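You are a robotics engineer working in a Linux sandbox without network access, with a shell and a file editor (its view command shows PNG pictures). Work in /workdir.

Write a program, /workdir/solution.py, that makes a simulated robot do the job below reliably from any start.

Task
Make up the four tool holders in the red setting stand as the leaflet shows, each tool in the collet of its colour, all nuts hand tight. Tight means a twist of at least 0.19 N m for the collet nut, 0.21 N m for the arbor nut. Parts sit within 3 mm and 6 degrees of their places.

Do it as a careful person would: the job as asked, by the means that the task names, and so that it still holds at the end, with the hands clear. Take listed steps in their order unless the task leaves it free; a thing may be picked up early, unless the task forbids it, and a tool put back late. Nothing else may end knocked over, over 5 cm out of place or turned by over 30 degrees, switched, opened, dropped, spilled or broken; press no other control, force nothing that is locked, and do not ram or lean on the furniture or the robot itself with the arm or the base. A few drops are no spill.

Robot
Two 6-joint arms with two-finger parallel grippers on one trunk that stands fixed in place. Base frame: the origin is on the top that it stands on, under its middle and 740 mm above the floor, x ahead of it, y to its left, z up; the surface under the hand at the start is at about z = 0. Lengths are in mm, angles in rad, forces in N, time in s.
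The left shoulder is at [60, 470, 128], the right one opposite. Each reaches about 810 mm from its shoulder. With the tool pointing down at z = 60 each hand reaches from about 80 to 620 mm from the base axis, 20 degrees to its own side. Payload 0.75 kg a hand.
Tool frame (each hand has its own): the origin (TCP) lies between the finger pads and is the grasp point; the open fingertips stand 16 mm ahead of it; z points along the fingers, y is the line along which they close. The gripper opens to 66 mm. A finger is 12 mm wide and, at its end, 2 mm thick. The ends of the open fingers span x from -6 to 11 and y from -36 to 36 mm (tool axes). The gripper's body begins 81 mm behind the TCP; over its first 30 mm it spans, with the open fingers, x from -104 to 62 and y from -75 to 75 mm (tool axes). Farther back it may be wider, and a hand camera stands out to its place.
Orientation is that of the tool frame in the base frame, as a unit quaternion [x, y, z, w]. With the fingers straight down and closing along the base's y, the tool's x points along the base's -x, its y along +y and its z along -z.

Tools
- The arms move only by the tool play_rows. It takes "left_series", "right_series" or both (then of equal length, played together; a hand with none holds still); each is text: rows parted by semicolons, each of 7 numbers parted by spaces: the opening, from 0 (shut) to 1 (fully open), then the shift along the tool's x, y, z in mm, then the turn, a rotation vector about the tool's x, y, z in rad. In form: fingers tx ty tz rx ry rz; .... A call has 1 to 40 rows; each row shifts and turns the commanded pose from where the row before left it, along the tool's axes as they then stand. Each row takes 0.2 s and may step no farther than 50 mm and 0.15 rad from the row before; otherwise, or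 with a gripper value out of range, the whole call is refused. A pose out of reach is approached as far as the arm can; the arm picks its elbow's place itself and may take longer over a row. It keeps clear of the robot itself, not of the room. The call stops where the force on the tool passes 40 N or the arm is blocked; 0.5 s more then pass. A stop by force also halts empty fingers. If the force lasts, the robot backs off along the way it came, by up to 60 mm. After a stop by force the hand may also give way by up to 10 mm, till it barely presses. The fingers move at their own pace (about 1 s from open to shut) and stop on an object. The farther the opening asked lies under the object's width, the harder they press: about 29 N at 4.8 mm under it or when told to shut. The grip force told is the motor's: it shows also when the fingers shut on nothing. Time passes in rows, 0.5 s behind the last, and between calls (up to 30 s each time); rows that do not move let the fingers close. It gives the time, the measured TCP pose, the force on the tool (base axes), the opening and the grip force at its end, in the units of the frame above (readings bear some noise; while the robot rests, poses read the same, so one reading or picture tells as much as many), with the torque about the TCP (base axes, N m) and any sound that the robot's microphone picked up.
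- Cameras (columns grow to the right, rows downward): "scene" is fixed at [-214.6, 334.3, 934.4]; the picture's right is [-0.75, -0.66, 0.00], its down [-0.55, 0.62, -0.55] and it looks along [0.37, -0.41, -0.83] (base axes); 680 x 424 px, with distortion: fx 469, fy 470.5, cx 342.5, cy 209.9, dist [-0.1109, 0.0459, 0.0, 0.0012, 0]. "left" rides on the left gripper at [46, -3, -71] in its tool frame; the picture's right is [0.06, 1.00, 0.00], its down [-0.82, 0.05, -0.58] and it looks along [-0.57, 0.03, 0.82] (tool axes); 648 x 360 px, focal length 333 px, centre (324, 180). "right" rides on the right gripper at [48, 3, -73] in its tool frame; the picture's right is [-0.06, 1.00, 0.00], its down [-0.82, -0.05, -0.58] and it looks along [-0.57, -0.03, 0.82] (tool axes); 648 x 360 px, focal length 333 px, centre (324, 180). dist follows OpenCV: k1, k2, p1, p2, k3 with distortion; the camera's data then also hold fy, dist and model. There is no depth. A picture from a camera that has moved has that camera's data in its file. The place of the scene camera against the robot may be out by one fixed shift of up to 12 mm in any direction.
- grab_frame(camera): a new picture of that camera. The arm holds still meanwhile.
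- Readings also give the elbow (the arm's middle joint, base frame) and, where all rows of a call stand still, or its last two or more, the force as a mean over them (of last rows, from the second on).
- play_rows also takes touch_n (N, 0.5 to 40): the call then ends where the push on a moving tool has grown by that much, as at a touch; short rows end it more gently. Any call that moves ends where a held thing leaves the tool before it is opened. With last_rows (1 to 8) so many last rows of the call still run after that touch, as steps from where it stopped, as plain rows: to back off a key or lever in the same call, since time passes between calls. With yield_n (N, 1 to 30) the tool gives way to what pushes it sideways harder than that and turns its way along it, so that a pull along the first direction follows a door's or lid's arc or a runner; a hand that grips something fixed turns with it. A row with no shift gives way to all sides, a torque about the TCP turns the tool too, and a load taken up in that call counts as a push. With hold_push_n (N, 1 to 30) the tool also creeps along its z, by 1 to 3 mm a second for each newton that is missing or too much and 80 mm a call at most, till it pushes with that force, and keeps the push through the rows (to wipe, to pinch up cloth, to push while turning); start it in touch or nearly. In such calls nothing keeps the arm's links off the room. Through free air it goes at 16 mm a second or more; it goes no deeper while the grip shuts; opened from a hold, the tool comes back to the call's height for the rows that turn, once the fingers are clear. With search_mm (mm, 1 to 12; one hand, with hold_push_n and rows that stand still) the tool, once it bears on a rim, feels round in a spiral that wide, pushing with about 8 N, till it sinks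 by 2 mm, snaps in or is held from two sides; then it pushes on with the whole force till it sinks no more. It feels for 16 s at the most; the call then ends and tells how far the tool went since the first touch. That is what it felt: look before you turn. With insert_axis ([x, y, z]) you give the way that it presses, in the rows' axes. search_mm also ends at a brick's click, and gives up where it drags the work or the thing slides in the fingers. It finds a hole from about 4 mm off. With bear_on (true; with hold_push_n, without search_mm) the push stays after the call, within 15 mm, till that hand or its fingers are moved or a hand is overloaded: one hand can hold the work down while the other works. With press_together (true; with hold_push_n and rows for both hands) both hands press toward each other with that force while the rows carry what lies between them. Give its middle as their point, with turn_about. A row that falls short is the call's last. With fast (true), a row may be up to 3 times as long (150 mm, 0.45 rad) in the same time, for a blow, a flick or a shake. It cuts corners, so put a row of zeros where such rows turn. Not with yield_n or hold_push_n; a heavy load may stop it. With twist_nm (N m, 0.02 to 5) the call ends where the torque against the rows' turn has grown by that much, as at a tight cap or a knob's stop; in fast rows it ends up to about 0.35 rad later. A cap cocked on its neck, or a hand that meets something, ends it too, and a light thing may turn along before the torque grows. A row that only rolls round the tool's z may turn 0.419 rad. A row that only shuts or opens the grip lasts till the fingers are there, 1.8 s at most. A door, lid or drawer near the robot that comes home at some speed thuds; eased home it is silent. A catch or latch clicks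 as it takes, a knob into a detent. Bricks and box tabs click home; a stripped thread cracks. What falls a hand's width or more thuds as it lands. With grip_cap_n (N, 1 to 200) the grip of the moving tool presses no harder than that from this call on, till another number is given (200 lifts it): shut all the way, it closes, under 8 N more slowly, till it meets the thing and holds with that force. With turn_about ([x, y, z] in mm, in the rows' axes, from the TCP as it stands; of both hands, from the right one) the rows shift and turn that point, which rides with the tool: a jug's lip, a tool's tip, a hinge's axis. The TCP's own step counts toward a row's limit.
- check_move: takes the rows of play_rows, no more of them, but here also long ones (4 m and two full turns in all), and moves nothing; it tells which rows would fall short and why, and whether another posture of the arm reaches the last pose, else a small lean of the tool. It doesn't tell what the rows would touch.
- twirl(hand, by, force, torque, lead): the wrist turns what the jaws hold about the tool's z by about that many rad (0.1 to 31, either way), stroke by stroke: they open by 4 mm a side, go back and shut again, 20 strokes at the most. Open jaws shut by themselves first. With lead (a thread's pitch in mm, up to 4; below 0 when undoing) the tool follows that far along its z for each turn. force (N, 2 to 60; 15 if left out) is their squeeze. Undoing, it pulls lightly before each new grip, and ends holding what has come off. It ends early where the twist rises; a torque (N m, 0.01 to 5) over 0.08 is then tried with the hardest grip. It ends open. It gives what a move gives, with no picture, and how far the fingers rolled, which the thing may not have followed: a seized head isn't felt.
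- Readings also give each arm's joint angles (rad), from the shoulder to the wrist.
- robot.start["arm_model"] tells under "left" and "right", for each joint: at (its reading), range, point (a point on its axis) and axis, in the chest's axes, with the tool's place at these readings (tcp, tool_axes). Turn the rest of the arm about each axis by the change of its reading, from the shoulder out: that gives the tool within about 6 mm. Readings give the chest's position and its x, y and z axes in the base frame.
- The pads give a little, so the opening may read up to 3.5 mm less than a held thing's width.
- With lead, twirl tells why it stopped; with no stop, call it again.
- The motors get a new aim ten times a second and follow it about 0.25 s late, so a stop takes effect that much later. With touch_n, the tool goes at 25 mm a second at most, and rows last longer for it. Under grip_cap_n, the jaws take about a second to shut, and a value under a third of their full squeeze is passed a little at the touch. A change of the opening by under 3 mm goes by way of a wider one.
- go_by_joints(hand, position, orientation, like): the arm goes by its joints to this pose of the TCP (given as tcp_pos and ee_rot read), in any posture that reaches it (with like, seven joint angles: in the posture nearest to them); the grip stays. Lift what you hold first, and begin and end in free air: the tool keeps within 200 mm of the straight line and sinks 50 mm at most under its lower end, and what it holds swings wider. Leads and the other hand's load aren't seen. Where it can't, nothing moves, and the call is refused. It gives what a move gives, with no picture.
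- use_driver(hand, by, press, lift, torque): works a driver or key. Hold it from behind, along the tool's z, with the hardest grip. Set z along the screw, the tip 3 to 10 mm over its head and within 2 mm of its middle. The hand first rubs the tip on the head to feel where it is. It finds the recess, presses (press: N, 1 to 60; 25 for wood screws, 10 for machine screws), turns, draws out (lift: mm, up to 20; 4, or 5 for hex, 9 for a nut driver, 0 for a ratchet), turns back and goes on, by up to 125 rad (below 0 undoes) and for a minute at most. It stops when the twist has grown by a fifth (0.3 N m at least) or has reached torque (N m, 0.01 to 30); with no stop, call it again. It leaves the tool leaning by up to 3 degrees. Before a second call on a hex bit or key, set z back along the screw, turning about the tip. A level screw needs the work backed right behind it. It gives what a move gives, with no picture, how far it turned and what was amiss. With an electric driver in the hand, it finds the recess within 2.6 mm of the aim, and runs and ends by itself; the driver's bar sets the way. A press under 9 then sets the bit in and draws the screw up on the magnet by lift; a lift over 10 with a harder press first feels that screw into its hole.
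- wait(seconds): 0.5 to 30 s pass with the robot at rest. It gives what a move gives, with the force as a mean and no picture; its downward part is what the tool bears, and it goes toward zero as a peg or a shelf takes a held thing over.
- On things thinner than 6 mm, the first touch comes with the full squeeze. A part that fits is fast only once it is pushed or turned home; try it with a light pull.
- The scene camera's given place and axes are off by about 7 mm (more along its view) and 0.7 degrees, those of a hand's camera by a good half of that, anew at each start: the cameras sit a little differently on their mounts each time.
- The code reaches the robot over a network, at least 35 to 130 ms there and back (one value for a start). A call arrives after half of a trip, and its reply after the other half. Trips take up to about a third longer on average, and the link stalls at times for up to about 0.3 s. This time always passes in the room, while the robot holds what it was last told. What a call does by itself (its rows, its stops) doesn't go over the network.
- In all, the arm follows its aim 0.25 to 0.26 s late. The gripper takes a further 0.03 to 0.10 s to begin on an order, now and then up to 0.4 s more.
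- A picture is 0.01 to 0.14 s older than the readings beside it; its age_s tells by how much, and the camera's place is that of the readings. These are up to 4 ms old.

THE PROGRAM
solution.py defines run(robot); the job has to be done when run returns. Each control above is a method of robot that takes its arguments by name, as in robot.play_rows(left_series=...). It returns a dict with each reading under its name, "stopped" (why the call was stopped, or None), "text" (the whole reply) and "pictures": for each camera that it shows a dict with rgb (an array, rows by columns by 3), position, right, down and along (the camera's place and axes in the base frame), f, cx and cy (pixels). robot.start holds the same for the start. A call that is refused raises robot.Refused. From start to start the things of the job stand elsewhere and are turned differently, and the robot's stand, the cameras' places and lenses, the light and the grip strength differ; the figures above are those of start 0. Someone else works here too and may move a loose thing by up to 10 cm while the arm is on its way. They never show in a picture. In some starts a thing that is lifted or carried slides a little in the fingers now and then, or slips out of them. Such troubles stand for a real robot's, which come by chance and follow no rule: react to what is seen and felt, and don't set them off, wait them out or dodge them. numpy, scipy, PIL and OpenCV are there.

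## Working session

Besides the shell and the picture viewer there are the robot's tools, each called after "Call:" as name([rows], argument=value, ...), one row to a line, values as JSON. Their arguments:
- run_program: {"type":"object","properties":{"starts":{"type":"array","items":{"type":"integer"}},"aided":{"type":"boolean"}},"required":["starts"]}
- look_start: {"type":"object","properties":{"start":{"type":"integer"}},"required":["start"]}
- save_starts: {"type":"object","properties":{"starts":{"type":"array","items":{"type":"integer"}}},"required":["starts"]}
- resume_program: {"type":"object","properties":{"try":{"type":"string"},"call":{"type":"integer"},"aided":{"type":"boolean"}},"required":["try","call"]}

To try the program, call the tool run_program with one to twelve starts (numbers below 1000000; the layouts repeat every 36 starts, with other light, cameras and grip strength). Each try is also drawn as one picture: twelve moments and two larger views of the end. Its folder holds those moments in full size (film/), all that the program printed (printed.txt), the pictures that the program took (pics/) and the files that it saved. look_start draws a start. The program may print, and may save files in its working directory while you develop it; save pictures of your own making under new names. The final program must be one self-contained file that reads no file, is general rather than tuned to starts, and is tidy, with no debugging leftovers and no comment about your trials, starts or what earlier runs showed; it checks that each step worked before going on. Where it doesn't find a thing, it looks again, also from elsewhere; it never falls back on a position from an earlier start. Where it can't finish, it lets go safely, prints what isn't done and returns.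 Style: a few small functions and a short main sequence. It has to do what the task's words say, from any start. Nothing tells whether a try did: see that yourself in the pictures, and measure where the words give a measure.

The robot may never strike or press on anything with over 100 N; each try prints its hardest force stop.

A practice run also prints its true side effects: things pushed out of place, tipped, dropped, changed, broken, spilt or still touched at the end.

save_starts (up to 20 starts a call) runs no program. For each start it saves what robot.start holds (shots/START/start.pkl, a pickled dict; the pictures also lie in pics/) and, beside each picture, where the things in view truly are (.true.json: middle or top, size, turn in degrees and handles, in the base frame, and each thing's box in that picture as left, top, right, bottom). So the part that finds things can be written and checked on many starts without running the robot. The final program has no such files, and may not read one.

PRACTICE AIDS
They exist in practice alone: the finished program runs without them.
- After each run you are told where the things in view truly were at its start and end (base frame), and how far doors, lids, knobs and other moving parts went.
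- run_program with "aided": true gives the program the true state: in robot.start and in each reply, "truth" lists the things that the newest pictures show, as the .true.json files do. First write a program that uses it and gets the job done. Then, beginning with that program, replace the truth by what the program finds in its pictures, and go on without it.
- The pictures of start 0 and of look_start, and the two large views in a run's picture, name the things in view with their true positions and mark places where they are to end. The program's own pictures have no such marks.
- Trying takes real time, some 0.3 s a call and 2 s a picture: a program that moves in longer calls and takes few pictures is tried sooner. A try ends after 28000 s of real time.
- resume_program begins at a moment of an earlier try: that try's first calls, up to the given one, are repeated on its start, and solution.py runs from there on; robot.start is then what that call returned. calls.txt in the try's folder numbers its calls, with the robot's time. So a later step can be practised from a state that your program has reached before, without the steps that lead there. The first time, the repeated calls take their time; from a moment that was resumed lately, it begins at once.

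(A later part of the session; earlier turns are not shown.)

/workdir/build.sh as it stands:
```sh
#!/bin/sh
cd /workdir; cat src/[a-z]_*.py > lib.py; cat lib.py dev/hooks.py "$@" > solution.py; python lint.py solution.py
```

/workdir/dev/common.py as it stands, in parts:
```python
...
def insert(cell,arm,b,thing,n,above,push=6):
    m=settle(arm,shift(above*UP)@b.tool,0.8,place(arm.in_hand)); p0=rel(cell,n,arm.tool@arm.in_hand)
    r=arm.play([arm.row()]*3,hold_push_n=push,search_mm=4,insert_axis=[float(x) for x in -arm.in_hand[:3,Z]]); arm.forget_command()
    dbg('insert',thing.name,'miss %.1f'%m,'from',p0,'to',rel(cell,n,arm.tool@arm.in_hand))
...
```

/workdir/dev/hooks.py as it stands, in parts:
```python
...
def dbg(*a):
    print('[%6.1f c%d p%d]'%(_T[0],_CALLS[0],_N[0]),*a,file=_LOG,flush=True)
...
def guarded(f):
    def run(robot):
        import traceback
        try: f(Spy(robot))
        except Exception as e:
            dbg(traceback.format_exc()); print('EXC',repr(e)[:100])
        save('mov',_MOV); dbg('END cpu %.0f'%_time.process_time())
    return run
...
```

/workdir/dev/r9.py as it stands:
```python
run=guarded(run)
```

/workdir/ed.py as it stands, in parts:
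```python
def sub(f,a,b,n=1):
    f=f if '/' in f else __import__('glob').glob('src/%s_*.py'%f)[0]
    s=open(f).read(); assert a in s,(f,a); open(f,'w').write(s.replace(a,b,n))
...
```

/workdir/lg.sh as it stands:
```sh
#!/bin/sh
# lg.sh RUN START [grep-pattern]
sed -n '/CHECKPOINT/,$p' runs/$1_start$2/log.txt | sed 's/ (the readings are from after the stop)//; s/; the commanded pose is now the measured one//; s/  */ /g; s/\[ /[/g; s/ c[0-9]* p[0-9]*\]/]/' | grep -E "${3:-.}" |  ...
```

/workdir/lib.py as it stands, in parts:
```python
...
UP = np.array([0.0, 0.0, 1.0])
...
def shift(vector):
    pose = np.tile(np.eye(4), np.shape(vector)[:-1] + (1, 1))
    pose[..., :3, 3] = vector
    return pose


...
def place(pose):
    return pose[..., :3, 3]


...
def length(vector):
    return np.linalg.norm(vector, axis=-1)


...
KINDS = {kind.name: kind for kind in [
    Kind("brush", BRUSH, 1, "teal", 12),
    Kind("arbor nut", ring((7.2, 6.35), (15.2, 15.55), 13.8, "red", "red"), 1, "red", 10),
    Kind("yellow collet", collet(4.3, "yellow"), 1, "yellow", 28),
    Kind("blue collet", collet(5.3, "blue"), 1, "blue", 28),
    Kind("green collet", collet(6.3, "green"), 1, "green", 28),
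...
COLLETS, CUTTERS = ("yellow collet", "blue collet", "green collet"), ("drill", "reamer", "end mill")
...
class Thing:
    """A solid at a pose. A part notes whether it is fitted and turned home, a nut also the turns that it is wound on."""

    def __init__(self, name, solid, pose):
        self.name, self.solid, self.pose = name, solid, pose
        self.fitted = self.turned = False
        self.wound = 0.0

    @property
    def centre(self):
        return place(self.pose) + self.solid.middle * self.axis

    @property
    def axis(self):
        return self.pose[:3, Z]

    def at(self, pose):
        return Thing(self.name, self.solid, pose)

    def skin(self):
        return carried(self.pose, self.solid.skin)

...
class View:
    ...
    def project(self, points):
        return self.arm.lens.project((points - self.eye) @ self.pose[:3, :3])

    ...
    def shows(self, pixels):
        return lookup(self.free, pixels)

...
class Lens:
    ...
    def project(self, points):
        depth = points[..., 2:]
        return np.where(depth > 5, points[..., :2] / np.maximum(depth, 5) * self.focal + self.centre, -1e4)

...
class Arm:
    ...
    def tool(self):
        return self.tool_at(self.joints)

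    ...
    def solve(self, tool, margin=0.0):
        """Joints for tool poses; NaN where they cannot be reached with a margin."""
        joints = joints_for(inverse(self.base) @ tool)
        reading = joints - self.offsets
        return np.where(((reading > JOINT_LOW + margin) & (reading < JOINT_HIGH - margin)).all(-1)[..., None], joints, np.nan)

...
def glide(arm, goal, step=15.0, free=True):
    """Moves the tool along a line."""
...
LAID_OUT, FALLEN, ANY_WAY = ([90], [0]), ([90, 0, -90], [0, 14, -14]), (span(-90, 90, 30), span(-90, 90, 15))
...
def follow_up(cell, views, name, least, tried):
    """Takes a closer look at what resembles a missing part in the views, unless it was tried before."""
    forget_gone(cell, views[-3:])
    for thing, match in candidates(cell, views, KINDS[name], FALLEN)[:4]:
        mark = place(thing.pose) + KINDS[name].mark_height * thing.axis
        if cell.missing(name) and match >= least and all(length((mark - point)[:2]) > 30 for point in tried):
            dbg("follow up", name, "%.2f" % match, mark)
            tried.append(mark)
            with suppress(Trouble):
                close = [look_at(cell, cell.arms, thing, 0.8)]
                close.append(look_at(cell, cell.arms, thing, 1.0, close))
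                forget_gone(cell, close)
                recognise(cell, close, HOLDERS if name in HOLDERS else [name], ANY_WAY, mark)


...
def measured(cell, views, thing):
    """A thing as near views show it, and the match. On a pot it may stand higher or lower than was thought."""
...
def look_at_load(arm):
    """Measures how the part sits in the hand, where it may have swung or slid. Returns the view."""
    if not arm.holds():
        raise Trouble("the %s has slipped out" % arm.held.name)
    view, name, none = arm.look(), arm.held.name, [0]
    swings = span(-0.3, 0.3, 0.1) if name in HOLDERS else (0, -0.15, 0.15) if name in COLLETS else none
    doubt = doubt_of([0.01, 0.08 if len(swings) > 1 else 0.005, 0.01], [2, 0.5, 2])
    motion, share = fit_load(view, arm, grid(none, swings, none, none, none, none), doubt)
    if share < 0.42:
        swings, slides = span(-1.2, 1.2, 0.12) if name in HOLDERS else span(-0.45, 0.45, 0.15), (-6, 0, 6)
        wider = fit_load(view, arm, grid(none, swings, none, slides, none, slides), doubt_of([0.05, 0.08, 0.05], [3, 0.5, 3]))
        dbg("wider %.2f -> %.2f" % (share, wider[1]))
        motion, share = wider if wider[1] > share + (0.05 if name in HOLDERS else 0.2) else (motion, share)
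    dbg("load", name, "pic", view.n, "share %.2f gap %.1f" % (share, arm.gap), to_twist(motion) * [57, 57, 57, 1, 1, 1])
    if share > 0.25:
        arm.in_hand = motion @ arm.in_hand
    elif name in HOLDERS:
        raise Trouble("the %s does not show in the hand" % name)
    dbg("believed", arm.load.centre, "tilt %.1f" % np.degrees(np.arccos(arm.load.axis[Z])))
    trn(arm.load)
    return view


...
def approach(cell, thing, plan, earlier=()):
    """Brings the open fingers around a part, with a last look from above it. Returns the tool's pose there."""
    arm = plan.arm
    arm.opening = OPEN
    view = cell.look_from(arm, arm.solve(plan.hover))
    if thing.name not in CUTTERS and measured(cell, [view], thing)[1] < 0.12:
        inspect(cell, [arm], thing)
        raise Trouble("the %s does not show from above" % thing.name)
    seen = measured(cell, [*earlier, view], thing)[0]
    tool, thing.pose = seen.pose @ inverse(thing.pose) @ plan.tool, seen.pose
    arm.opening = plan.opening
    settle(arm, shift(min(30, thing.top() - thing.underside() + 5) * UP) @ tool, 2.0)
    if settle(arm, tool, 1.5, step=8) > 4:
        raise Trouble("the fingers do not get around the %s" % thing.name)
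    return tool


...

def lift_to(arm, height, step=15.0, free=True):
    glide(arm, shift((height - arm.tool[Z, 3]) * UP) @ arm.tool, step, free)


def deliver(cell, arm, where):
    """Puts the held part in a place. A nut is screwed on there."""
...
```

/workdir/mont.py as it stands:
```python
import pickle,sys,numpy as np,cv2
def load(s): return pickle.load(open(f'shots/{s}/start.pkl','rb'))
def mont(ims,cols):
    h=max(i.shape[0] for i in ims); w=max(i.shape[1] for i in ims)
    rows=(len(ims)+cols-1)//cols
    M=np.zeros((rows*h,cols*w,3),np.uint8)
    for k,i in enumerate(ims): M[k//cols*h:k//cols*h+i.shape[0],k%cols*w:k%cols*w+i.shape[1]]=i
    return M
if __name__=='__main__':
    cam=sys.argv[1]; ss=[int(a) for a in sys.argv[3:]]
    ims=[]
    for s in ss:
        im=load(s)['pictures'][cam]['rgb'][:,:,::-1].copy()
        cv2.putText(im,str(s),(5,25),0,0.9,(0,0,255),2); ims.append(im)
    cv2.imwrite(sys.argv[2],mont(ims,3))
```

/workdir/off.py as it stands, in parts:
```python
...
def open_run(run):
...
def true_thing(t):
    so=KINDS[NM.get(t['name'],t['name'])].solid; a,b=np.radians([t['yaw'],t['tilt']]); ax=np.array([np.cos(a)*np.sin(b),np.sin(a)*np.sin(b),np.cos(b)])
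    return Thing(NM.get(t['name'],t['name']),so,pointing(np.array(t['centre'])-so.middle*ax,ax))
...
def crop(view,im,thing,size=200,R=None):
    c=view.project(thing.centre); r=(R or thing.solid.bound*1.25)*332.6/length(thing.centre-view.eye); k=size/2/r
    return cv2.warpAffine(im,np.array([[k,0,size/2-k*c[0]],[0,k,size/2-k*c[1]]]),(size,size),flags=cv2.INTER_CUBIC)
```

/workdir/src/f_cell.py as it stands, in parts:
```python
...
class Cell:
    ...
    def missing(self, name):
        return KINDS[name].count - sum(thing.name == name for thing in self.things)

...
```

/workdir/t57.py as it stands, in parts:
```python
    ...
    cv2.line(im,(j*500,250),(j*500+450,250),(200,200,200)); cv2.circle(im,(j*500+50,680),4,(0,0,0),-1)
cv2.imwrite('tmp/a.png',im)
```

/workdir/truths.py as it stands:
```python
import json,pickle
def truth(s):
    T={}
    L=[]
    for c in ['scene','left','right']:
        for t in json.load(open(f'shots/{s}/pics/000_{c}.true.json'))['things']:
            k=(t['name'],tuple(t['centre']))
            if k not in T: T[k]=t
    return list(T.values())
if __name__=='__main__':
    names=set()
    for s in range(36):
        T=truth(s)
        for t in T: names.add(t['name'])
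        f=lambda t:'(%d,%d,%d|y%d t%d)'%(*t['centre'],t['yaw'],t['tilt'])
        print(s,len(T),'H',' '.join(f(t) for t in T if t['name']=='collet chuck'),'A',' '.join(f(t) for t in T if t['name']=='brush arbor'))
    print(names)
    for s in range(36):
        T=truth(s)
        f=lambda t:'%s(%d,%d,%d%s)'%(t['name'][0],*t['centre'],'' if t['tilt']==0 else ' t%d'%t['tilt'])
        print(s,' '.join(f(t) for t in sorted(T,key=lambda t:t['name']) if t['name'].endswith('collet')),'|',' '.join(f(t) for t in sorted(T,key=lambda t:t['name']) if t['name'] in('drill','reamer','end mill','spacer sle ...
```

```bash
cd /workdir && cat > tmp/e65.py <<'E'
import sys; sys.path.insert(0,'.')
from ed import *
sub('j','''    if share < 0.42:
''','''    if share < 0.42 and name not in CUTTERS:
''')
sub('j','''    if thing.name not in CUTTERS and measured(cell, [view], thing)[1] < 0.12:
''','''    if thing.name not in CUTTERS and view.shows(view.project(thing.mark)) and measured(cell, [view], thing)[1] < 0.12:
''')
sub('j','''def lift_to(arm, height, step=15.0, free=True):
    glide(arm, shift((height - arm.tool[Z, 3]) * UP) @ arm.tool, step, free)
''','''def lift_to(arm, height, step=15.0, free=True):
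    """Moves the tool straight up toward a height, as far as the arm reaches."""
    poses = shift(np.linspace(0, height - arm.tool[Z, 3], 20)[:, None] * UP) @ arm.tool
    glide(arm, poses[max(np.flatnonzero(~np.isnan(arm.solve(poses)[:, 0])), default=0)], step, free)
''')
sub('b','''    @property
    def foot(self):''','''    @property
    def mark(self):
        return place(self.pose) + KINDS[self.name].mark_height * self.axis

    @property
    def foot(self):''')
sub('h','''        mark = place(thing.pose) + KINDS[name].mark_height * thing.axis
        if cell.missing(name) and match >= least and all(length((mark - point)[:2]) > 30 for point in tried):
            dbg("follow up", name, "%.2f" % match, mark)
            tried.append(mark)''','''        if cell.missing(name) and match >= least and all(length((thing.mark - point)[:2]) > 30 for point in tried):
            dbg("follow up", name, "%.2f" % match, thing.mark)
            tried.append(thing.mark)''')
sub('h','''else [name], ANY_WAY, mark)''','''else [name], ANY_WAY, thing.mark)''')
E
python tmp/e65.py; sed -i "s/dbg('END cpu %.0f'%_time.process_time())/dbg('END cpu %.0f rss %d'%(_time.process_time(),__import__('resource').getrusage(0).ru_maxrss\/\/1024))/" dev/hooks.py; ./build.sh dev/r9.py; for s in 18 19 9; do ./lg.sh 026 $s "SEAT|END|SOUND|not in|felt|gone" 90 | awk '{printf "%s; ", $0} END {print ""}' | sed 's/\[[0-9.]*\] //g' | cut -c1-1500; done; cat src/f_cell.py | sed -n '1,140p'
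```

```text
UNDEFINED self in top
UNDEFINED self in top
UNDEFINED points in top
not in [-2.63 -0.89 38.94]; SEAT arbor [0.96 0.98 -1.24] tilt 0.5; SEAT chuck [0.32 0.85 -1.2 ] tilt 0.8; SEAT chuck [0.1 0.05 0.5 ] tilt 1.5; SEAT chuck [0.89 -0.82 -0.04] tilt 1.3; felt in [0.88 -0.48 4.77]; not in [2.11 0.24 4.68]; felt in [-0.99 3.36 5.16]; not in [0.61 3.79 4.94]; felt in [-1.51 1.35 3.77]; SEAT yellow collet [1.79 -0.65 1.73] tilt 0.6; SEAT blue collet [1.1 -0.22 0.83] tilt 0.4; SEAT green collet [0.79 0.18 2.1 ] tilt 0.5; felt in [1.74 1.27 31.99]; not in [1.86 1.19 31.97]; SEAT drill [-0.34 0.07 0.81] tilt 0.2; felt in [0.1 0.63 5.2 ]; not in [1.87 1.25 5.63]; felt in [-1.09 -0.6 2.17]; SEAT reamer [0.52 0.14 7.31] tilt 0.3; felt in [0.94 -1.14 4.74]; not in [1.11 -2.32 5.12]; SEAT reamer [0.4 0.55 -1.42] tilt 0.8; SEAT end mill [0.28 -0.63 -0.03] tilt 0.3; SEAT collet nut [-0.11 1.32 -0.08] tilt 0.2; SEAT collet nut [-1.88 -0.1 -0.22] tilt 0.3; SEAT collet nut [-0.85 0.77 0.03] tilt 0.0; SEAT spacer [1.1 0.03 1.12] tilt 0.6; SEAT brush [1.45 0.12 1.03] tilt 0.7; SEAT washer [0.93 0.67 -0.32] tilt 0.4; SEAT arbor nut [0.78 0.57 -0.45] tilt 0.1; END cpu 162; 
SEAT arbor [-0.45 0.28 0.11] tilt 1.4; SEAT chuck [-1.22 0.44 0.31] tilt 1.5; SEAT chuck [-0.2 -1.05 0.52] tilt 1.4; SEAT chuck [-1.93 -1.58 6.43] tilt 1.0; SEAT chuck [0.36 -0.49 -0.04] tilt 1.4; felt in [2.56 3.8 4.21]; SEAT yellow collet [-1.12 0.45 3.72] tilt 0.6; SEAT blue collet [-0.21 0.21 1.26] tilt 0.2; SEAT green collet [-0.47 0.32 1.17] tilt 0.4; SEAT drill [-0.19 0.12 -1.03] tilt 0.2; SEAT reamer [0.81 -0.79 3.55] tilt 0.4; SEAT end mill [0.57 0.24 0.68] tilt 0.5; SEAT collet nut [-0.78 -0.09 1. ] tilt 0.3; SEAT collet nut [-1.09 -0.65 1.15] tilt 0.6; SEAT collet nut [-1.72 -1.09 0.27] tilt 0.8; SEAT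 spacer [0.59 -0.8 0.61] tilt 0.4; SEAT brush [-0.1 -0.19 0.75] tilt 0.4; SEAT washer [-0.84 0.49 0.93] tilt 0.1; SEAT arbor nut [0.29 -0.2 1.4 ] tilt 0.6; END cpu 180; 
SEAT arbor [-1.14 0.63 -0.61] tilt 0.6; SEAT chuck [1.55 -0.2 -0.22] tilt 0.6; SEAT chuck [-0.3 -0.25 -1.37] tilt 1.8; SEAT chuck [0.08 0.48 -0.82] tilt 1.2; SEAT yellow collet [0.44 0.52 0.09] tilt 0.5; SEAT blue collet [0.2 -0.53 0.93] tilt 0.1; SEAT green collet [1.43 0.62 1.01] tilt 0.5; SEAT drill [0.38 0.18 -3.41] tilt 0.4; SEAT reamer [0.87 0.16 -1.4 ] tilt 0.4; felt in [0.89 3.01 -1.72]; felt in [-0.5 3.96 -2.19]; SEAT end mill [0.43 -0.08 1.23] tilt 0.3; SEAT collet nut [-0.34 0.39 -1.05] tilt 0.3; SEAT collet nut [0.17 -1.06 1.05] tilt 0.5; SEAT collet nut [0.75 1.48 0.68] tilt 0.4; felt in [0.68 0.03 -0.08]; felt in [0.88 0.13 -0.17]; SEAT spacer [0.09 1.26 0.99] tilt 0.4; SEAT brush [0.04 -0.59 -0.02] tilt 0.1; SEAT washer [0.11 0.13 -1.3 ] tilt 0.2; SEAT arbor nut [0.13 0.37 -1.12] tilt 0.2; END cpu 213; 
# ---------------------------------------------------------------- the work cell

PARKED = np.array([0.0, -0.55, 1.45, 0.0, 1.75, 0.0])
TRUNK = disc(0, 0, 55, 900)


class Cell:
    """What is known of the table: the fixtures, the parts and the room that is not known to be free."""

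    def __init__(self, robot):
        self.arms = [Arm(robot, "left"), Arm(robot, "right")]
        self.stations = {arm: view_stations(arm) for arm in self.arms}
        self.stand, self.board, self.sightings = None, None, []
        self.pots = [Thing("pot", POT, None) for _ in range(4)]
        self.rack_pots, self.sockets, self.slabs, self.things = [], [], [], []
        self.surveyed, self.last_seen, self.searches = False, {}, dict.fromkeys(KINDS, 0)
        self.chance = np.random.default_rng(0)

    def set_stand(self, pose):
        self.stand = pose
        for number, pot in enumerate(self.pots):
            pot.pose = None if pose is None else pose @ shift([0, (1.5 - number) * POT_PITCH, 0])

    def around(self, without=()):
        """All solids whose place is known."""
        solids = self.pots + self.rack_pots + self.sockets + self.things
        return [thing for thing in solids if thing.pose is not None and thing not in without]

    def column(self, point, without=()):
        """The upright solids that stand over or under a point."""
        return [thing for thing in self.around(without) if thing.axis[Z] > 0.95 and length((place(thing.pose) - point)[:2]) < 12]

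    def berths(self, name):
        """Places at which a part may stand in or on something."""
        others = self.sockets if name in CUTTERS else self.rack_pots if name in HOLDERS else []
        return ([place(pot.pose) + (SEATED[name] + KEY_HEIGHT * (name in HOLDERS)) * UP for pot in self.pots]
                + [place(other.pose) + RACK_POT.top * (name in HOLDERS) * UP for other in others])

    def loose(self, names):
        return [thing for thing in self.things if thing.name in names and not thing.fitted and thing.pose is not None]

    def missing(self, name):
        return KINDS[name].count - sum(thing.name == name for thing in self.things)

    def on_board(self, points):
        if self.board is None:
            return np.zeros(len(points), bool)
        return (np.abs(carried(inverse(self.board), points)[:, :2]) < BOARD_SIZE / 2).all(1)

    def support(self, point):
        return BOARD_TOP * self.on_board(point[None])[0]

    def forget(self, thing, point):
        """Notes that a part is no longer where it was, but likely near a point."""
        self.things.remove(thing)
        self.last_seen[thing.name], self.searches[thing.name] = point, 0

    def unseen(self):
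        """Points on top of the room that something unknown may take up."""
        points = grid(span(-100, 800, 4), span(-800, 800, 4), [170])
        if self.surveyed:
            points[:, Z] = max([40] + [kind.solid.top + 10 for kind in KINDS.values() if self.missing(kind.name)])
        else:
            points[points[:, X] > 450, Z] = 290
        return points

    def heights(self, without=(), cautious=False, floor=-np.inf):
        shoulders = [disc(*place(arm.base)[:2], radius, height) for arm in self.arms for radius, height in ((105, 90), (88, 170))]
        points = [TRUNK, *shoulders, *self.slabs] + ([self.unseen()] if cautious else [])
        return Heights(np.vstack(points + [thing.skin() for thing in self.around(without)]), floor)

    def parked(self, arm):
        return np.abs(arm.joints - PARKED)[:3].max() < 0.25

    def park(self, arm):
        if not self.parked(arm):
            travel(arm, self.heights(cautious=True), np.r_[PARKED[:5], np.clip(arm.joints[5], -1.5, 1.5)])

    def move(self, arm, joints, pace=1.0):
        """Takes an arm to the joints, once the other one is parked."""
        self.park(self.arms[arm is self.arms[0]])
        travel(arm, self.heights(cautious=True), joints, pace)

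    def look_from(self, arm, joints):
        self.move(arm, joints)
        return arm.look()


def view_stations(arm):
    """A spread of joints at which the arm's camera looks down on the table."""
    rng = np.random.default_rng(1)
    count = 30000
    eye = rng.uniform([0, -150, 240], [560, 750, 480], (count, 3)) * [1, arm.sign, 1]
    along = unit(np.c_[rng.normal(0, 0.5, (count, 2)), -np.ones(count)])
    joints = arm.solve(pointing(eye, along) @ spin(Z, rng.uniform(-np.pi, np.pi, count)) @ inverse(arm.mount))
    return joints[(np.abs(joints[:, 3]) < 1.3) & (np.abs(joints[:, 0]) < 1.7)][:2500]


def coverage(arm, joints, points, border=25):
    """For each of the joints, which points the camera would show, and from how far."""
    seen = carried(inverse(arm.tool_at(joints) @ arm.mount), points)
    free = cv2.erode(arm.lens.between_fingers(arm.mount, arm.gap).astype(np.uint8), np.ones((border, border), np.uint8))
    return lookup(free, arm.lens.project(seen)) > 0, length(seen)


def free_stations(cell, arm):
    stations = cell.stations[arm]
    return stations[arm_clearance(arm, cell.heights(cautious=True), stations, OPEN) >= 25]


def effort(arm, joints):
    """Rough time that the arm needs to get to the joints."""
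    return (np.abs(joints - arm.joints) * [2, 1.5, 1.5, 1.4, 1.4, 1.4]).max(-1)


def viewpoints(cell, arm, thing, elevation):
    """Joints from which an arm's camera shows a thing well, near to some elevation, and the cost of each."""
    reach, rise, bearing, roll = grid([130, 170, 230], np.radians([30, 45, 60, 80]), circle(16), circle(8)).T
    toward = -np.c_[np.cos(rise) * np.cos(bearing), np.cos(rise) * np.sin(bearing), np.sin(rise)]
    cameras = pointing(thing.centre - (reach + thing.solid.bound)[:, None] * toward, toward) @ spin(Z, roll) @ spin(X, -0.3)
    joints = arm.solve(cameras @ inverse(arm.mount), 0.05)
    cost = reach / 40 + 4 * np.abs(rise - elevation) + 3 * np.abs(toward @ thing.axis) * (abs(thing.axis[Z]) < 0.7) + np.abs(joints[:, 3])
    reached = np.isfinite(cost)
    joints, cost, points = joints[reached], cost[reached], thing.skin()[::len(thing.solid.skin) // 40]
    if len(joints):
        heights = cell.heights([thing, *cell.column(place(thing.pose))])
        hidden = np.array([heights.hides(eye, points + 3 * UP) for eye in place(cameras[reached])])
        cost += 12 * np.mean(hidden | ~coverage(arm, joints, points)[0], axis=1) + arm.shunned(joints)
        cost += np.where(arm_clearance(arm, cell.heights(cautious=True), joints, OPEN) < 25, np.inf, 0)
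    return joints[np.isfinite(cost)], cost[np.isfinite(cost)]


def look_at(cell, arms, thing, elevation, earlier=()):
    """A good view of a thing by the best placed of some arms, from another side than the earlier views."""
    options = []
    for arm in arms:
        joints, cost = viewpoints(cell, arm, thing, elevation)
        bearings = unit(place(arm.tool_at(joints) @ arm.mount) - thing.centre)
        cost += 1.5 * length(joints - arm.joints) + sum(20 * np.maximum(bearings @ unit(view.eye - thing.centre) - 0.6, 0) for view in earlier)
        options += [(cost.min(), arm, joints[cost.argmin()])] if len(cost) else []
```

```bash
cd /workdir && ./lg.sh 026 18 "." 210 | grep -v "\] fit " | awk '/PLAN yellow/,/DONE yellow/' | cut -c1-200; echo;  ./lg.sh 026 18 "." 210 | grep -v "\] fit " | awk '/PLAN reamer/,/DONE reamer/' | cut -c1-200
```

```text
[599.5] PLAN yellow collet cost 2.1 take 0.8 from [368.68 -556.69 17.11] to [296.3 107.56 125. ] [0. 0. 1.]
[604.7] look yellow collet pic [98] match 0.73 [0.14 -1.44 -0.16] at [368.76 -558.1 0.05] [0. -0. 1.]
[604.7] look yellow collet pic [97, 98] match 0.57 [-0.25 -1.26 0.44] at [368.35 -557.92 0.64] [0. -0. 1.]
[606.1] settle 1 [-1.93 0.29 -0.14]
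[607.6] settle 1 [-0.26 -0. -1.97]
[608.8] gripped yellow collet right h 31 tilt 24 gap 24.0
[610.8] load yellow collet pic 99 share 0.50 gap 24.0 [0.12 -0.7 -0.04 -0.59 -0.43 2.09]
[610.8] believed [371.93 -560.56 75.49] tilt 0.7
[610.8] TRUE yellow collet [369.0, -560.0, 76.0] yaw 42.0 tilt 0 [59.0, 94.0]
[616.3] load yellow collet pic 100 share 0.60 gap 24.0 [-0.04 -0.04 0.02 0.08 -0.02 0.03]
[616.3] believed [293.8 108.05 163.1 ] tilt 0.4
[616.3] TRUE yellow collet [291.0, 108.0, 163.0] yaw 125.0 tilt 1 [146.0, 181.0]
[616.3] target share 0.37 [1.23 0.72 -0.09]
[624.2] settle 8 [-0.22 -0.63 -3.09]
[625.5] slid to 5 [0.36 -0.38 5.92]
[626.7] slid to 0 [-0.55 0.33 4.55]
[644.3] CALL play_rows ['hold_push_n', 'search_mm', 'insert_axis'] stopped None | the right tool went since the first touch: [0.1, -2.1, 0.0] F[-2.4, -6.0, 6.3] T[0.0, 0.0, 0.05] gap 24.0
[644.3] felt in [0.88 -0.48 4.77]
[644.3] not in [2.11 0.24 4.68]
[644.3] TRUE yellow collet [295.0, 106.0, 147.0] yaw 125.0 tilt 2 [129.0, 164.0]
[647.5] load yellow collet pic 101 share 0.63 gap 24.0 [0.12 0.45 -0.05 -0.06 -0.04 -0.08]
[647.5] believed [297.76 108.22 165.46] tilt 0.4
[647.5] TRUE yellow collet [294.0, 107.0, 166.0] yaw 125.0 tilt 1 [149.0, 183.0]
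[647.5] target share 0.36 [1.6 0.44 -0.21]
[655.9] settle 8 [0.03 0.7 2.69]
[657.0] slid to 11 [-2.21 0.17 8.2 ]
[658.2] slid to 0 [-0.43 2.13 4.52]
[675.0] CALL play_rows ['hold_push_n', 'search_mm', 'insert_axis'] stopped None | the right tool went since the first touch: [-0.6, 0.8, 0.1] F[-2.0, -8.8, 6.0] T[0.01, 0.06, 0.04] gap 23.8
[675.0] felt in [-0.99 3.36 5.16]
[675.0] not in [0.61 3.79 4.94]
[675.0] TRUE yellow collet [294.0, 110.0, 147.0] yaw 121.0 tilt 1 [130.0, 164.0]
[678.5] load yellow collet pic 102 share 0.66 gap 23.8 [0.43 1.29 -0.18 -0.2 -0.04 -0.21]
[678.5] believed [296.93 108.01 166.86] tilt 1.4
[678.5] TRUE yellow collet [293.0, 107.0, 167.0] yaw 123.0 tilt 3 [149.0, 185.0]
[678.5] target share 0.26 [1.08 -0.37 -0.09]
[686.4] settle 8 [0.79 -0.38 -1.01]
[687.7] slid to 7 [-0.72 -0.15 5.97]
[688.8] slid to 0 [-0.61 1.2 5.32]
[706.1] CALL play_rows ['hold_push_n', 'search_mm', 'insert_axis'] stopped None | the right tool went since the first touch: [-1.6, -0.8, -1.1] F[-0.5, -0.2, 8.1] T[-0.04, 0.09, 0.04] gap 23.7
[706.1] felt in [-1.51 1.35 3.77]
[706.1] put at [-0.43 0.98 3.68]
[706.1] TRUE yellow collet [292.0, 107.0, 146.0] yaw 120.0 tilt 6 [128.0, 165.0]
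[707.9] let go [-7.79 4.53 4.63]
[712.1] look yellow collet pic [103] match 0.68 [1.95 -0.74 1.73] at [298.08 106.91 119.73] [0.01 -0.01 1. ]
[712.1] TRUE yellow collet [295.0, 107.0, 135.0] yaw 121.0 tilt 0 [118.0, 152.0]
[712.1] SEAT yellow collet [1.79 -0.65 1.73] tilt 0.6
[712.1] DONE yellow collet 0

[953.1] PLAN reamer cost 82.1 take 10.3 from [435.46 -286.37 73.55] to [120. -90. 5.] [-0. -1. 0.]
[958.9] look reamer pic [131, 132] match 0.00 [-0.45 -1.23 0.03] at [435.58 -286.87 123.57] [-0.01 -0.01 -1. ]
[960.3] settle 1 [0.51 0.29 -1.34]
[961.9] settle 1 [-0.63 -0.01 -2.06]
[963.1] gripped reamer right h 62 tilt -105 gap 8.7
[965.0] wider 0.40 -> 0.69
[965.0] load reamer pic 133 share 0.69 gap 8.7 [0.77 8.92 0.18 9.43 -0.09 1.1 ]
[965.0] believed [435.81 -286.91 118.07] tilt 170.8
[965.0] TRUE reamer [433.0, -287.0, 114.0] yaw -90.0 tilt 0 [64.0, 164.0]
[974.1] load reamer pic 134 share 0.48 gap 8.7 [-0.03 0. 0.06 0.23 0.06 0.51]
[974.1] believed [119. -140.98 49.35] tilt 89.8
[974.1] TRUE reamer [117.0, -145.0, 47.0] yaw -170.0 tilt 81 [32.0, 62.0]
[982.2] settle 8 [-1.28 -0.98 -1.23]
[983.2] slid to 0 [-0.66 0.11 1.15]
[983.2] put at [-1.15 -0.66 -0.11]
[983.2] TRUE reamer [118.0, -144.0, 5.0] yaw 179.0 tilt 90 [-2.0, 12.0]
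[985.0] let go [0.34 1.03 1.14]
[991.8] look reamer pic [135] match 0.50 [-2.82 -7.07 0.07] at [116.46 -97.08 5.56] [0.01 -1. -0.01]
[991.8] TRUE reamer [118.0, -143.0, 5.0] yaw 179.0 tilt 90 [-2.0, 12.0]
[991.8] PLAN reamer cost 13.0 take 6.1 from [117.18 -147.07 5.07] to [296.34 22.56 118. ] [0. 0. 1.]
[996.2] look reamer pic [135, 136] match 0.46 [-0.26 -1.97 0.72] at [116.58 -99.04 5.47] [0.01 -1. 0.01]
[997.8] settle 1 [0.97 0.09 0.55]
[999.2] settle 1 [-0.53 -1.05 0.48]
[1000.4] gripped reamer right h 62 tilt -90 gap 8.4
[1002.3] load reamer pic 137 share 0.56 gap 8.4 [0.11 -0.02 0.38 -0.81 -0.42 -0.16]
[1002.3] believed [117.44 -144.27 61.85] tilt 90.0
[1002.3] TRUE reamer [115.0, -139.0, 61.0] yaw -180.0 tilt 90 [54.0, 69.0]
[1013.2] load reamer pic 138 share 0.67 gap 8.4 [0.01 -0.02 -0.08 -0.12 -0.03 0.03]
[1013.2] believed [292.01 24.41 209.97] tilt 0.6
[1013.2] TRUE reamer [289.0, 24.0, 204.0] yaw -105.0 tilt 179 [154.0, 254.0]
[1013.2] target share 0.46 [1.77 0.62 0.43]
[1014.3] settle 1 [0.66 0.27 -0.45]
[1015.7] slid to 27 [0.72 0.87 28.75]
[1017.0] slid to 19 [1.12 0.74 19.98]
[1018.3] slid to 10 [1.12 0.54 10.6 ]
[1019.7] slid to 0 [0.67 1.38 5.93]
[1036.5] CALL play_rows ['hold_push_n', 'search_mm', 'insert_axis'] stopped None | the right tool went since the first touch: [-1.6, -1.3, -1.4] F[0.8, 0.4, 5.6] T[0.14, -0.08, 0.04] gap 8.4
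[1036.5] felt in [0.1 0.63 5.2 ]
[1036.5] not in [1.87 1.25 5.63]
[1036.5] TRUE reamer [294.0, 22.0, 168.0] yaw -103.0 tilt 179 [118.0, 218.0]
[1040.4] load reamer pic 139 share 0.69 gap 8.4 [0.01 -0. 0.16 -0.09 -0.05 1.37]
[1040.4] believed [298.17 23.93 210.71] tilt 0.7
[1040.4] TRUE reamer [294.0, 22.0, 206.0] yaw -103.0 tilt 179 [156.0, 256.0]
[1040.4] target share 0.52 [0.83 0.97 0.4 ]
[1041.5] settle 1 [-0.22 0.29 -0.73]
[1042.8] slid to 27 [0.34 -0.05 28.25]
[1044.0] slid to 18 [-0.83 -0.17 17.56]
[1045.3] slid to 8 [-1.12 -0.1 7.34]
[1046.5] slid to 0 [0.09 0.73 4.88]
[1063.3] CALL play_rows ['hold_push_n', 'search_mm', 'insert_axis'] stopped None | the right tool went since the first touch: [-2.3, -1.3, -1.7] F[1.4, 3.3, 6.0] T[0.13, -0.08, 0.06] gap 8.4
[1063.3] felt in [-1.09 -0.6 2.17]
[1063.3] put at [-0.26 0.36 2.57]
[1063.3] TRUE reamer [292.0, 22.0, 168.0] yaw -103.0 tilt 176 [118.0, 218.0]
[1065.2] let go [-2.95 -0.95 0.94]
[1072.1] look reamer pic [140] match 0.74 [0.74 0.06 7.31] at [296.86 22.7 125.31] [0. -0. 1.]
[1072.1] TRUE reamer [295.0, 23.0, 168.0] yaw -104.0 tilt 180 [118.0, 218.0]
[1072.1] SEAT reamer [0.52 0.14 7.31] tilt 0.3
[1080.9] look reamer pic [141] match 0.65 [-1.05 -0.26 -0.7 ] at [296.01 22.39 124.61] [0. -0. 1.]
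[1080.9] TRUE reamer [295.0, 23.0, 168.0] yaw -104.0 tilt 180 [118.0, 218.0]
[1080.9] PLAN reamer cost 0.8 take 0.4 from [296.04 22.36 174.61] to [296.34 22.56 118. ] [0. 0. 1.]
[1083.8] look reamer pic [141, 142] match 0.63 [0.01 0.23 0.31] at [296. 22.41 124.92] [0. 0. 1.]
[1086.3] settle 2 [-0.39 -1.25 0.57]
[1090.6] settle 4 [-0.34 1.22 -0.86]
[1091.8] gripped reamer left h 76 tilt 12 gap 8.7
[1093.8] load reamer pic 143 share 0.69 gap 8.7 [0.13 -0. -0.03 -0.14 -0.3 0.49]
[1093.8] believed [296.84 21.07 229.55] tilt 0.8
[1093.8] TRUE reamer [296.0, 22.0, 224.0] yaw -103.0 tilt 179 [174.0, 274.0]
[1095.0] load reamer pic 144 share 0.69 gap 8.7 [-0.05 0.01 0.01 -0.04 -0.07 0.13]
[1095.0] believed [298.32 22.51 211.76] tilt 0.4
[1095.0] TRUE reamer [297.0, 23.0, 205.0] yaw -103.0 tilt 179 [154.0, 255.0]
[1095.0] target share 0.71 [0.16 -1.18 0.38]
[1099.0] settle 4 [-0.37 -0.28 0.42]
[1100.4] slid to 28 [0.19 -0.24 27.15]
[1101.7] slid to 17 [0.02 0.08 15.71]
[1103.0] slid to 6 [0.48 0.35 6.08]
[1104.2] slid to 0 [1.59 -0.72 6.13]
[1121.0] CALL play_rows ['hold_push_n', 'search_mm', 'insert_axis'] stopped None | the left tool went since the first touch: [0.6, 0.4, -1.6] F[0.0, -4.2, 9.1] T[-0.05, 0.04, 0.1] gap 8.7
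[1121.0] felt in [0.94 -1.14 4.74]
[1121.0] not in [1.11 -2.32 5.12]
[1121.0] TRUE reamer [296.0, 23.0, 168.0] yaw -105.0 tilt 179 [118.0, 218.0]
[1124.9] load reamer pic 145 share 0.66 gap 8.7 [0.09 0. -0.02 -0.55 -0.08 -0.08]
[1124.9] believed [298.18 22.54 211.52] tilt 0.4
[1124.9] TRUE reamer [296.0, 24.0, 207.0] yaw -105.0 tilt 179 [157.0, 257.0]
[1124.9] target share 0.70 [-0.17 -0.03 0.15]
[1132.6] settle 8 [1.17 -0.63 1.51]
[1134.0] slid to 29 [0.73 -1.09 28.12]
[1135.3] slid to 18 [-0.27 -1.44 17.42]
[1136.6] slid to 7 [0.79 -1.16 9.11]
[1137.8] slid to 0 [1.37 -2.29 4.4 ]
[1137.8] put at [1.19 -2.32 4.55]
[1137.8] TRUE reamer [295.0, 22.0, 168.0] yaw -105.0 tilt 178 [118.0, 218.0]
[1139.8] let go [0.07 -2.23 4.46]
[1143.8] look reamer pic [146] match 0.68 [0.73 -0.11 -1.43] at [296.74 23.11 116.58] [0.01 -0.01 1. ]
[1143.8] TRUE reamer [296.0, 23.0, 168.0] yaw -105.0 tilt 180 [118.0, 218.0]
[1143.8] SEAT reamer [0.4 0.55 -1.42] tilt 0.8
[1143.8] DONE reamer 1
```

```bash
cd /workdir && grep -n "reamer" runs/026_start18/log.txt | sed 's/  */ /g; s/\[ /[/g' | awk -F: '$1<560' | tail -50 | cut -c1-170; sed -n 500,545p runs/026_start18/log.txt | grep -v "   fit" | sed 's/  */ /g; s/\[ /[/g'| cut -c1-170 | head -20
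```

```text
12:[146.9 c140 p32] fit reamer share 0.67 colour 0.00 grain 0.39
13:[146.9 c140 p32] fit reamer share 0.42 colour 0.00 grain 0.24
14:[146.9 c140 p32] fit reamer share 0.43 colour 0.00 grain 0.28
45:[146.9 c140 p32] ['reamer']
79:[190.1 c156 p36] SEARCH reamer
80:[190.1 c156 p36] fit reamer share 0.67 colour 0.00 grain 0.39
87:[227.4 c197 p44] fit reamer share 0.31 colour 0.00 grain 0.12
96:[256.6 c232 p52] follow up reamer 0.17 [175.29 -151.1 53.02]
106:[309.0 c283 p64] fit reamer share 0.76 colour 1.00 grain 0.50
107:[309.0 c283 p64] fit reamer share 0.55 colour 1.00 grain 0.36
108:[309.0 c283 p64] follow up reamer 0.76 [434.06 -286.48 55.03]
113:[314.9 c291 p66] fit reamer share 0.76 colour 1.00 grain 0.50
114:[314.9 c291 p66] fit reamer share 0.35 colour 0.00 grain 0.23
115:[314.9 c291 p66] fit reamer share 0.77 colour 1.00 grain 0.46
116:[314.9 c291 p66] fit reamer share 0.35 colour 0.00 grain 0.21
117:[314.9 c291 p66] fit reamer share 0.32 colour 0.00 grain 0.20
118:[314.9 c291 p66] fit reamer share 0.34 colour 0.00 grain 0.23
119:[314.9 c291 p66] fit reamer share 0.32 colour 0.00 grain 0.23
120:[314.9 c291 p66] fit reamer share 0.40 colour 0.00 grain 0.26
121:[314.9 c291 p66] found reamer 0.77 [433.69 -286.93 50.21] [-0.01 -0.01 -1. ]
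539:[953.1 c915 p132] fit reamer share 0.72 colour 0.76 grain 0.53
540:[953.1 c915 p132] look reamer pic [131] match 0.72 [1.77 0.56 23.34] at [435.86 -285.98 123.55] [-0.01 -0.01 -1. ]
541:[953.1 c915 p132] TRUE reamer [432.0, -288.0, 58.0] yaw -89.0 tilt 0 [8.0, 108.0]
542:[953.1 c915 p132] PLAN reamer cost 82.1 take 10.3 from [435.46 -286.37 73.55] to [120. -90. 5.] [-0. -1. 0.]
543:[958.9 c919 p133] fit reamer share 0.44 colour 0.00 grain 0.34
544:[958.9 c919 p133] look reamer pic [131, 132] match 0.00 [-0.45 -1.23 0.03] at [435.58 -286.87 123.57] [-0.01 -0.01 -1. ]
547:[963.1 c924 p133] gripped reamer right h 62 tilt -105 gap 8.7
549:[965.0 c927 p134] load reamer pic 133 share 0.69 gap 8.7 [0.77 8.92 0.18 9.43 -0.09 1.1 ]
551:[965.0 c927 p134] TRUE reamer [433.0, -287.0, 114.0] yaw -90.0 tilt 0 [64.0, 164.0]
552:[974.1 c931 p135] load reamer pic 134 share 0.48 gap 8.7 [-0.03 0. 0.06 0.23 0.06 0.51]
554:[974.1 c931 p135] TRUE reamer [117.0, -145.0, 47.0] yaw -170.0 tilt 81 [32.0, 62.0]
558:[983.2 c949 p135] TRUE reamer [118.0, -144.0, 5.0] yaw 179.0 tilt 90 [-2.0, 12.0]
[885.8 c845 p126] found drill 0.45 [450.1 -433.52 27.59] [-0.99 0.11 -0.01]
[885.8 c845 p126] TROUBLE the drill was not where it had been
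[895.5 c854 p127] look drill pic [126] match 0.37 [-0.92 1.38 0.49] at [496.37 -437.55 27.5 ] [-0.99 0.11 0.01]
[895.5 c854 p127] TRUE drill [447.0, -432.0, 28.0] yaw -97.0 tilt 90 [23.0, 33.0]
[895.5 c854 p127] PLAN drill cost 13.9 take 6.4 from [449.18 -432.14 28.08] to [296.3 107.56 118. ] [0. 0. 1.]
[901.7 c858 p128] look drill pic [126, 127] match 0.56 [0.26 -0.11 1.79] at [496.57 -437.64 27.49] [-0.99 0.11 0.05]
[903.2 c860 p128] settle 1 [0.33 0.33 0.56]
[904.6 c862 p128] settle 1 [-0.2 -0.4 0.59]
[905.8 c863 p128] gripped drill right h 62 tilt -90 gap 6.9
[907.7 c866 p129] load drill pic 128 share 0.58 gap 6.9 [0.06 0.03 0.27 0.17 -0.2 1.59]
[907.7 c866 p129] believed [453.63 -433.73 83.03] tilt 87.2
[907.7 c866 p129] TRUE drill [452.0, -434.0, 83.0] yaw -97.0 tilt 90 [78.0, 88.0]
[919.5 c871 p130] load drill pic 129 share 0.65 gap 6.8 [0.02 -0.02 0.16 -0.43 -0.06 0.24]
[919.5 c871 p130] believed [291.78 110.33 208.56] tilt 0.6
[919.5 c871 p130] TRUE drill [291.0, 110.0, 205.0] yaw 113.0 tilt 3 [158.0, 253.0]
[919.5 c871 p130] target share 0.28 [1.64 0.24 0.22]
[927.1 c887 p130] settle 8 [0.85 0.11 0.23]
[928.5 c889 p130] slid to 28 [-1.37 0.54 25.91]
[929.8 c891 p130] slid to 16 [-0.55 0.24 15.66]
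[931.0 c893 p130] slid to 6 [-0.45 -0.09 4.97]
```

```bash
cd /workdir && ./lg.sh 026 9 "reamer" 150 | grep -v " fit " | tail -22; cat > t60.py <<'E'
from off import *
import lib,sys
ims=[]
for spec in sys.argv[2:]:
    run,ns=spec.split(':'); cell,views=open_run(run)
    for n in map(int,ns.split(',')):
        v=views[n]; T=[t for t in v.info['truth'] if sys.argv[1] in t['name']]
        T=T or [t for t in views[n+1].info['truth'] if sys.argv[1] in t['name']]
        t=true_thing(T[0]); im=crop(v,v.rgb[...,::-1].copy(),t,420,75); cv2.putText(im,'%d %s'%(n,T[0]['tilt']),(5,25),0,0.8,(0,0,255),2); ims.append(im)
cv2.imwrite('tmp/a.png',mont(ims,4))
E
python t60.py reamer 026_start18:131,135,136,140,146 026_start9:146,156,157
```

```text
[987.3] look reamer pic [151] match 0.00 [1. -2.35 -0.22] at [403.13 -148.57 7.79] [0.01 -0.01 1. ]
[990.9] look reamer pic [152] match 0.00 [-1.21 -1.26 -0.17] at [401.98 -147.94 7.84] [-0.01 -0.01 1. ]
[994.6] look reamer pic [153] match 0.00 [-0.32 -0.4 0.01] at [402.02 -147.64 8.01] [0.01 0.01 1. ]
[994.6] TRUE reamer [584.0, -235.0, 5.0] yaw 154.0 tilt 90 [-2.0, 12.0]
[994.6] SEARCH reamer
[994.6] follow up reamer 0.47 [573.27 -227.1 4.87]
[1002.3] found reamer 0.50 [575.5 -231.52 4.97] [-0.43 -0.9 -0. ]
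[1002.3] TROUBLE the reamer was not where it had been
[1013.3] look reamer pic [156] match 0.39 [2.8 -1.33 -0.44] at [598.12 -186.94 4.57] [-0.4 -0.92 -0. ]
[1013.3] TRUE reamer [584.0, -235.0, 5.0] yaw 154.0 tilt 90 [-2.0, 12.0]
[1013.3] PLAN reamer cost 14.6 take 6.5 from [578.3 -232.85 4.53] to [288.73 172.43 118. ] [0. 0. 1.]
[1019.2] look reamer pic [156, 157] match 0.36 [-0.32 -0.1 0.44] at [597.54 -186.93 5.44] [-0.39 -0.92 -0.01]
[1026.7] gripped reamer right h 62 tilt 90 gap 8.5
[1028.5] load reamer pic 158 share 0.67 gap 8.5 [0.07 -0. -0.19 0.37 -0.25 -0.15]
[1028.5] TRUE reamer [583.0, -234.0, 60.0] yaw 157.0 tilt 90 [54.0, 67.0]
[1036.7] load reamer pic 159 share 0.73 gap 8.6 [-0.01 0. 0. 0.06 0.03 -0.22]
[1036.7] TRUE reamer [293.0, 174.0, 210.0] yaw 18.0 tilt 1 [160.0, 260.0]
[1045.0] TRUE reamer [295.0, 173.0, 170.0] yaw 19.0 tilt 0 [120.0, 220.0]
[1057.0] look reamer pic [160] match 0.60 [1.18 0.19 -1.4 ] at [289.6 172.58 116.6 ] [0.01 0. 1. ]
[1057.0] TRUE reamer [295.0, 173.0, 168.0] yaw 20.0 tilt 0 [118.0, 218.0]
[1057.0] SEAT reamer [0.87 0.16 -1.4 ] tilt 0.4
[1057.0] DONE reamer 1
```

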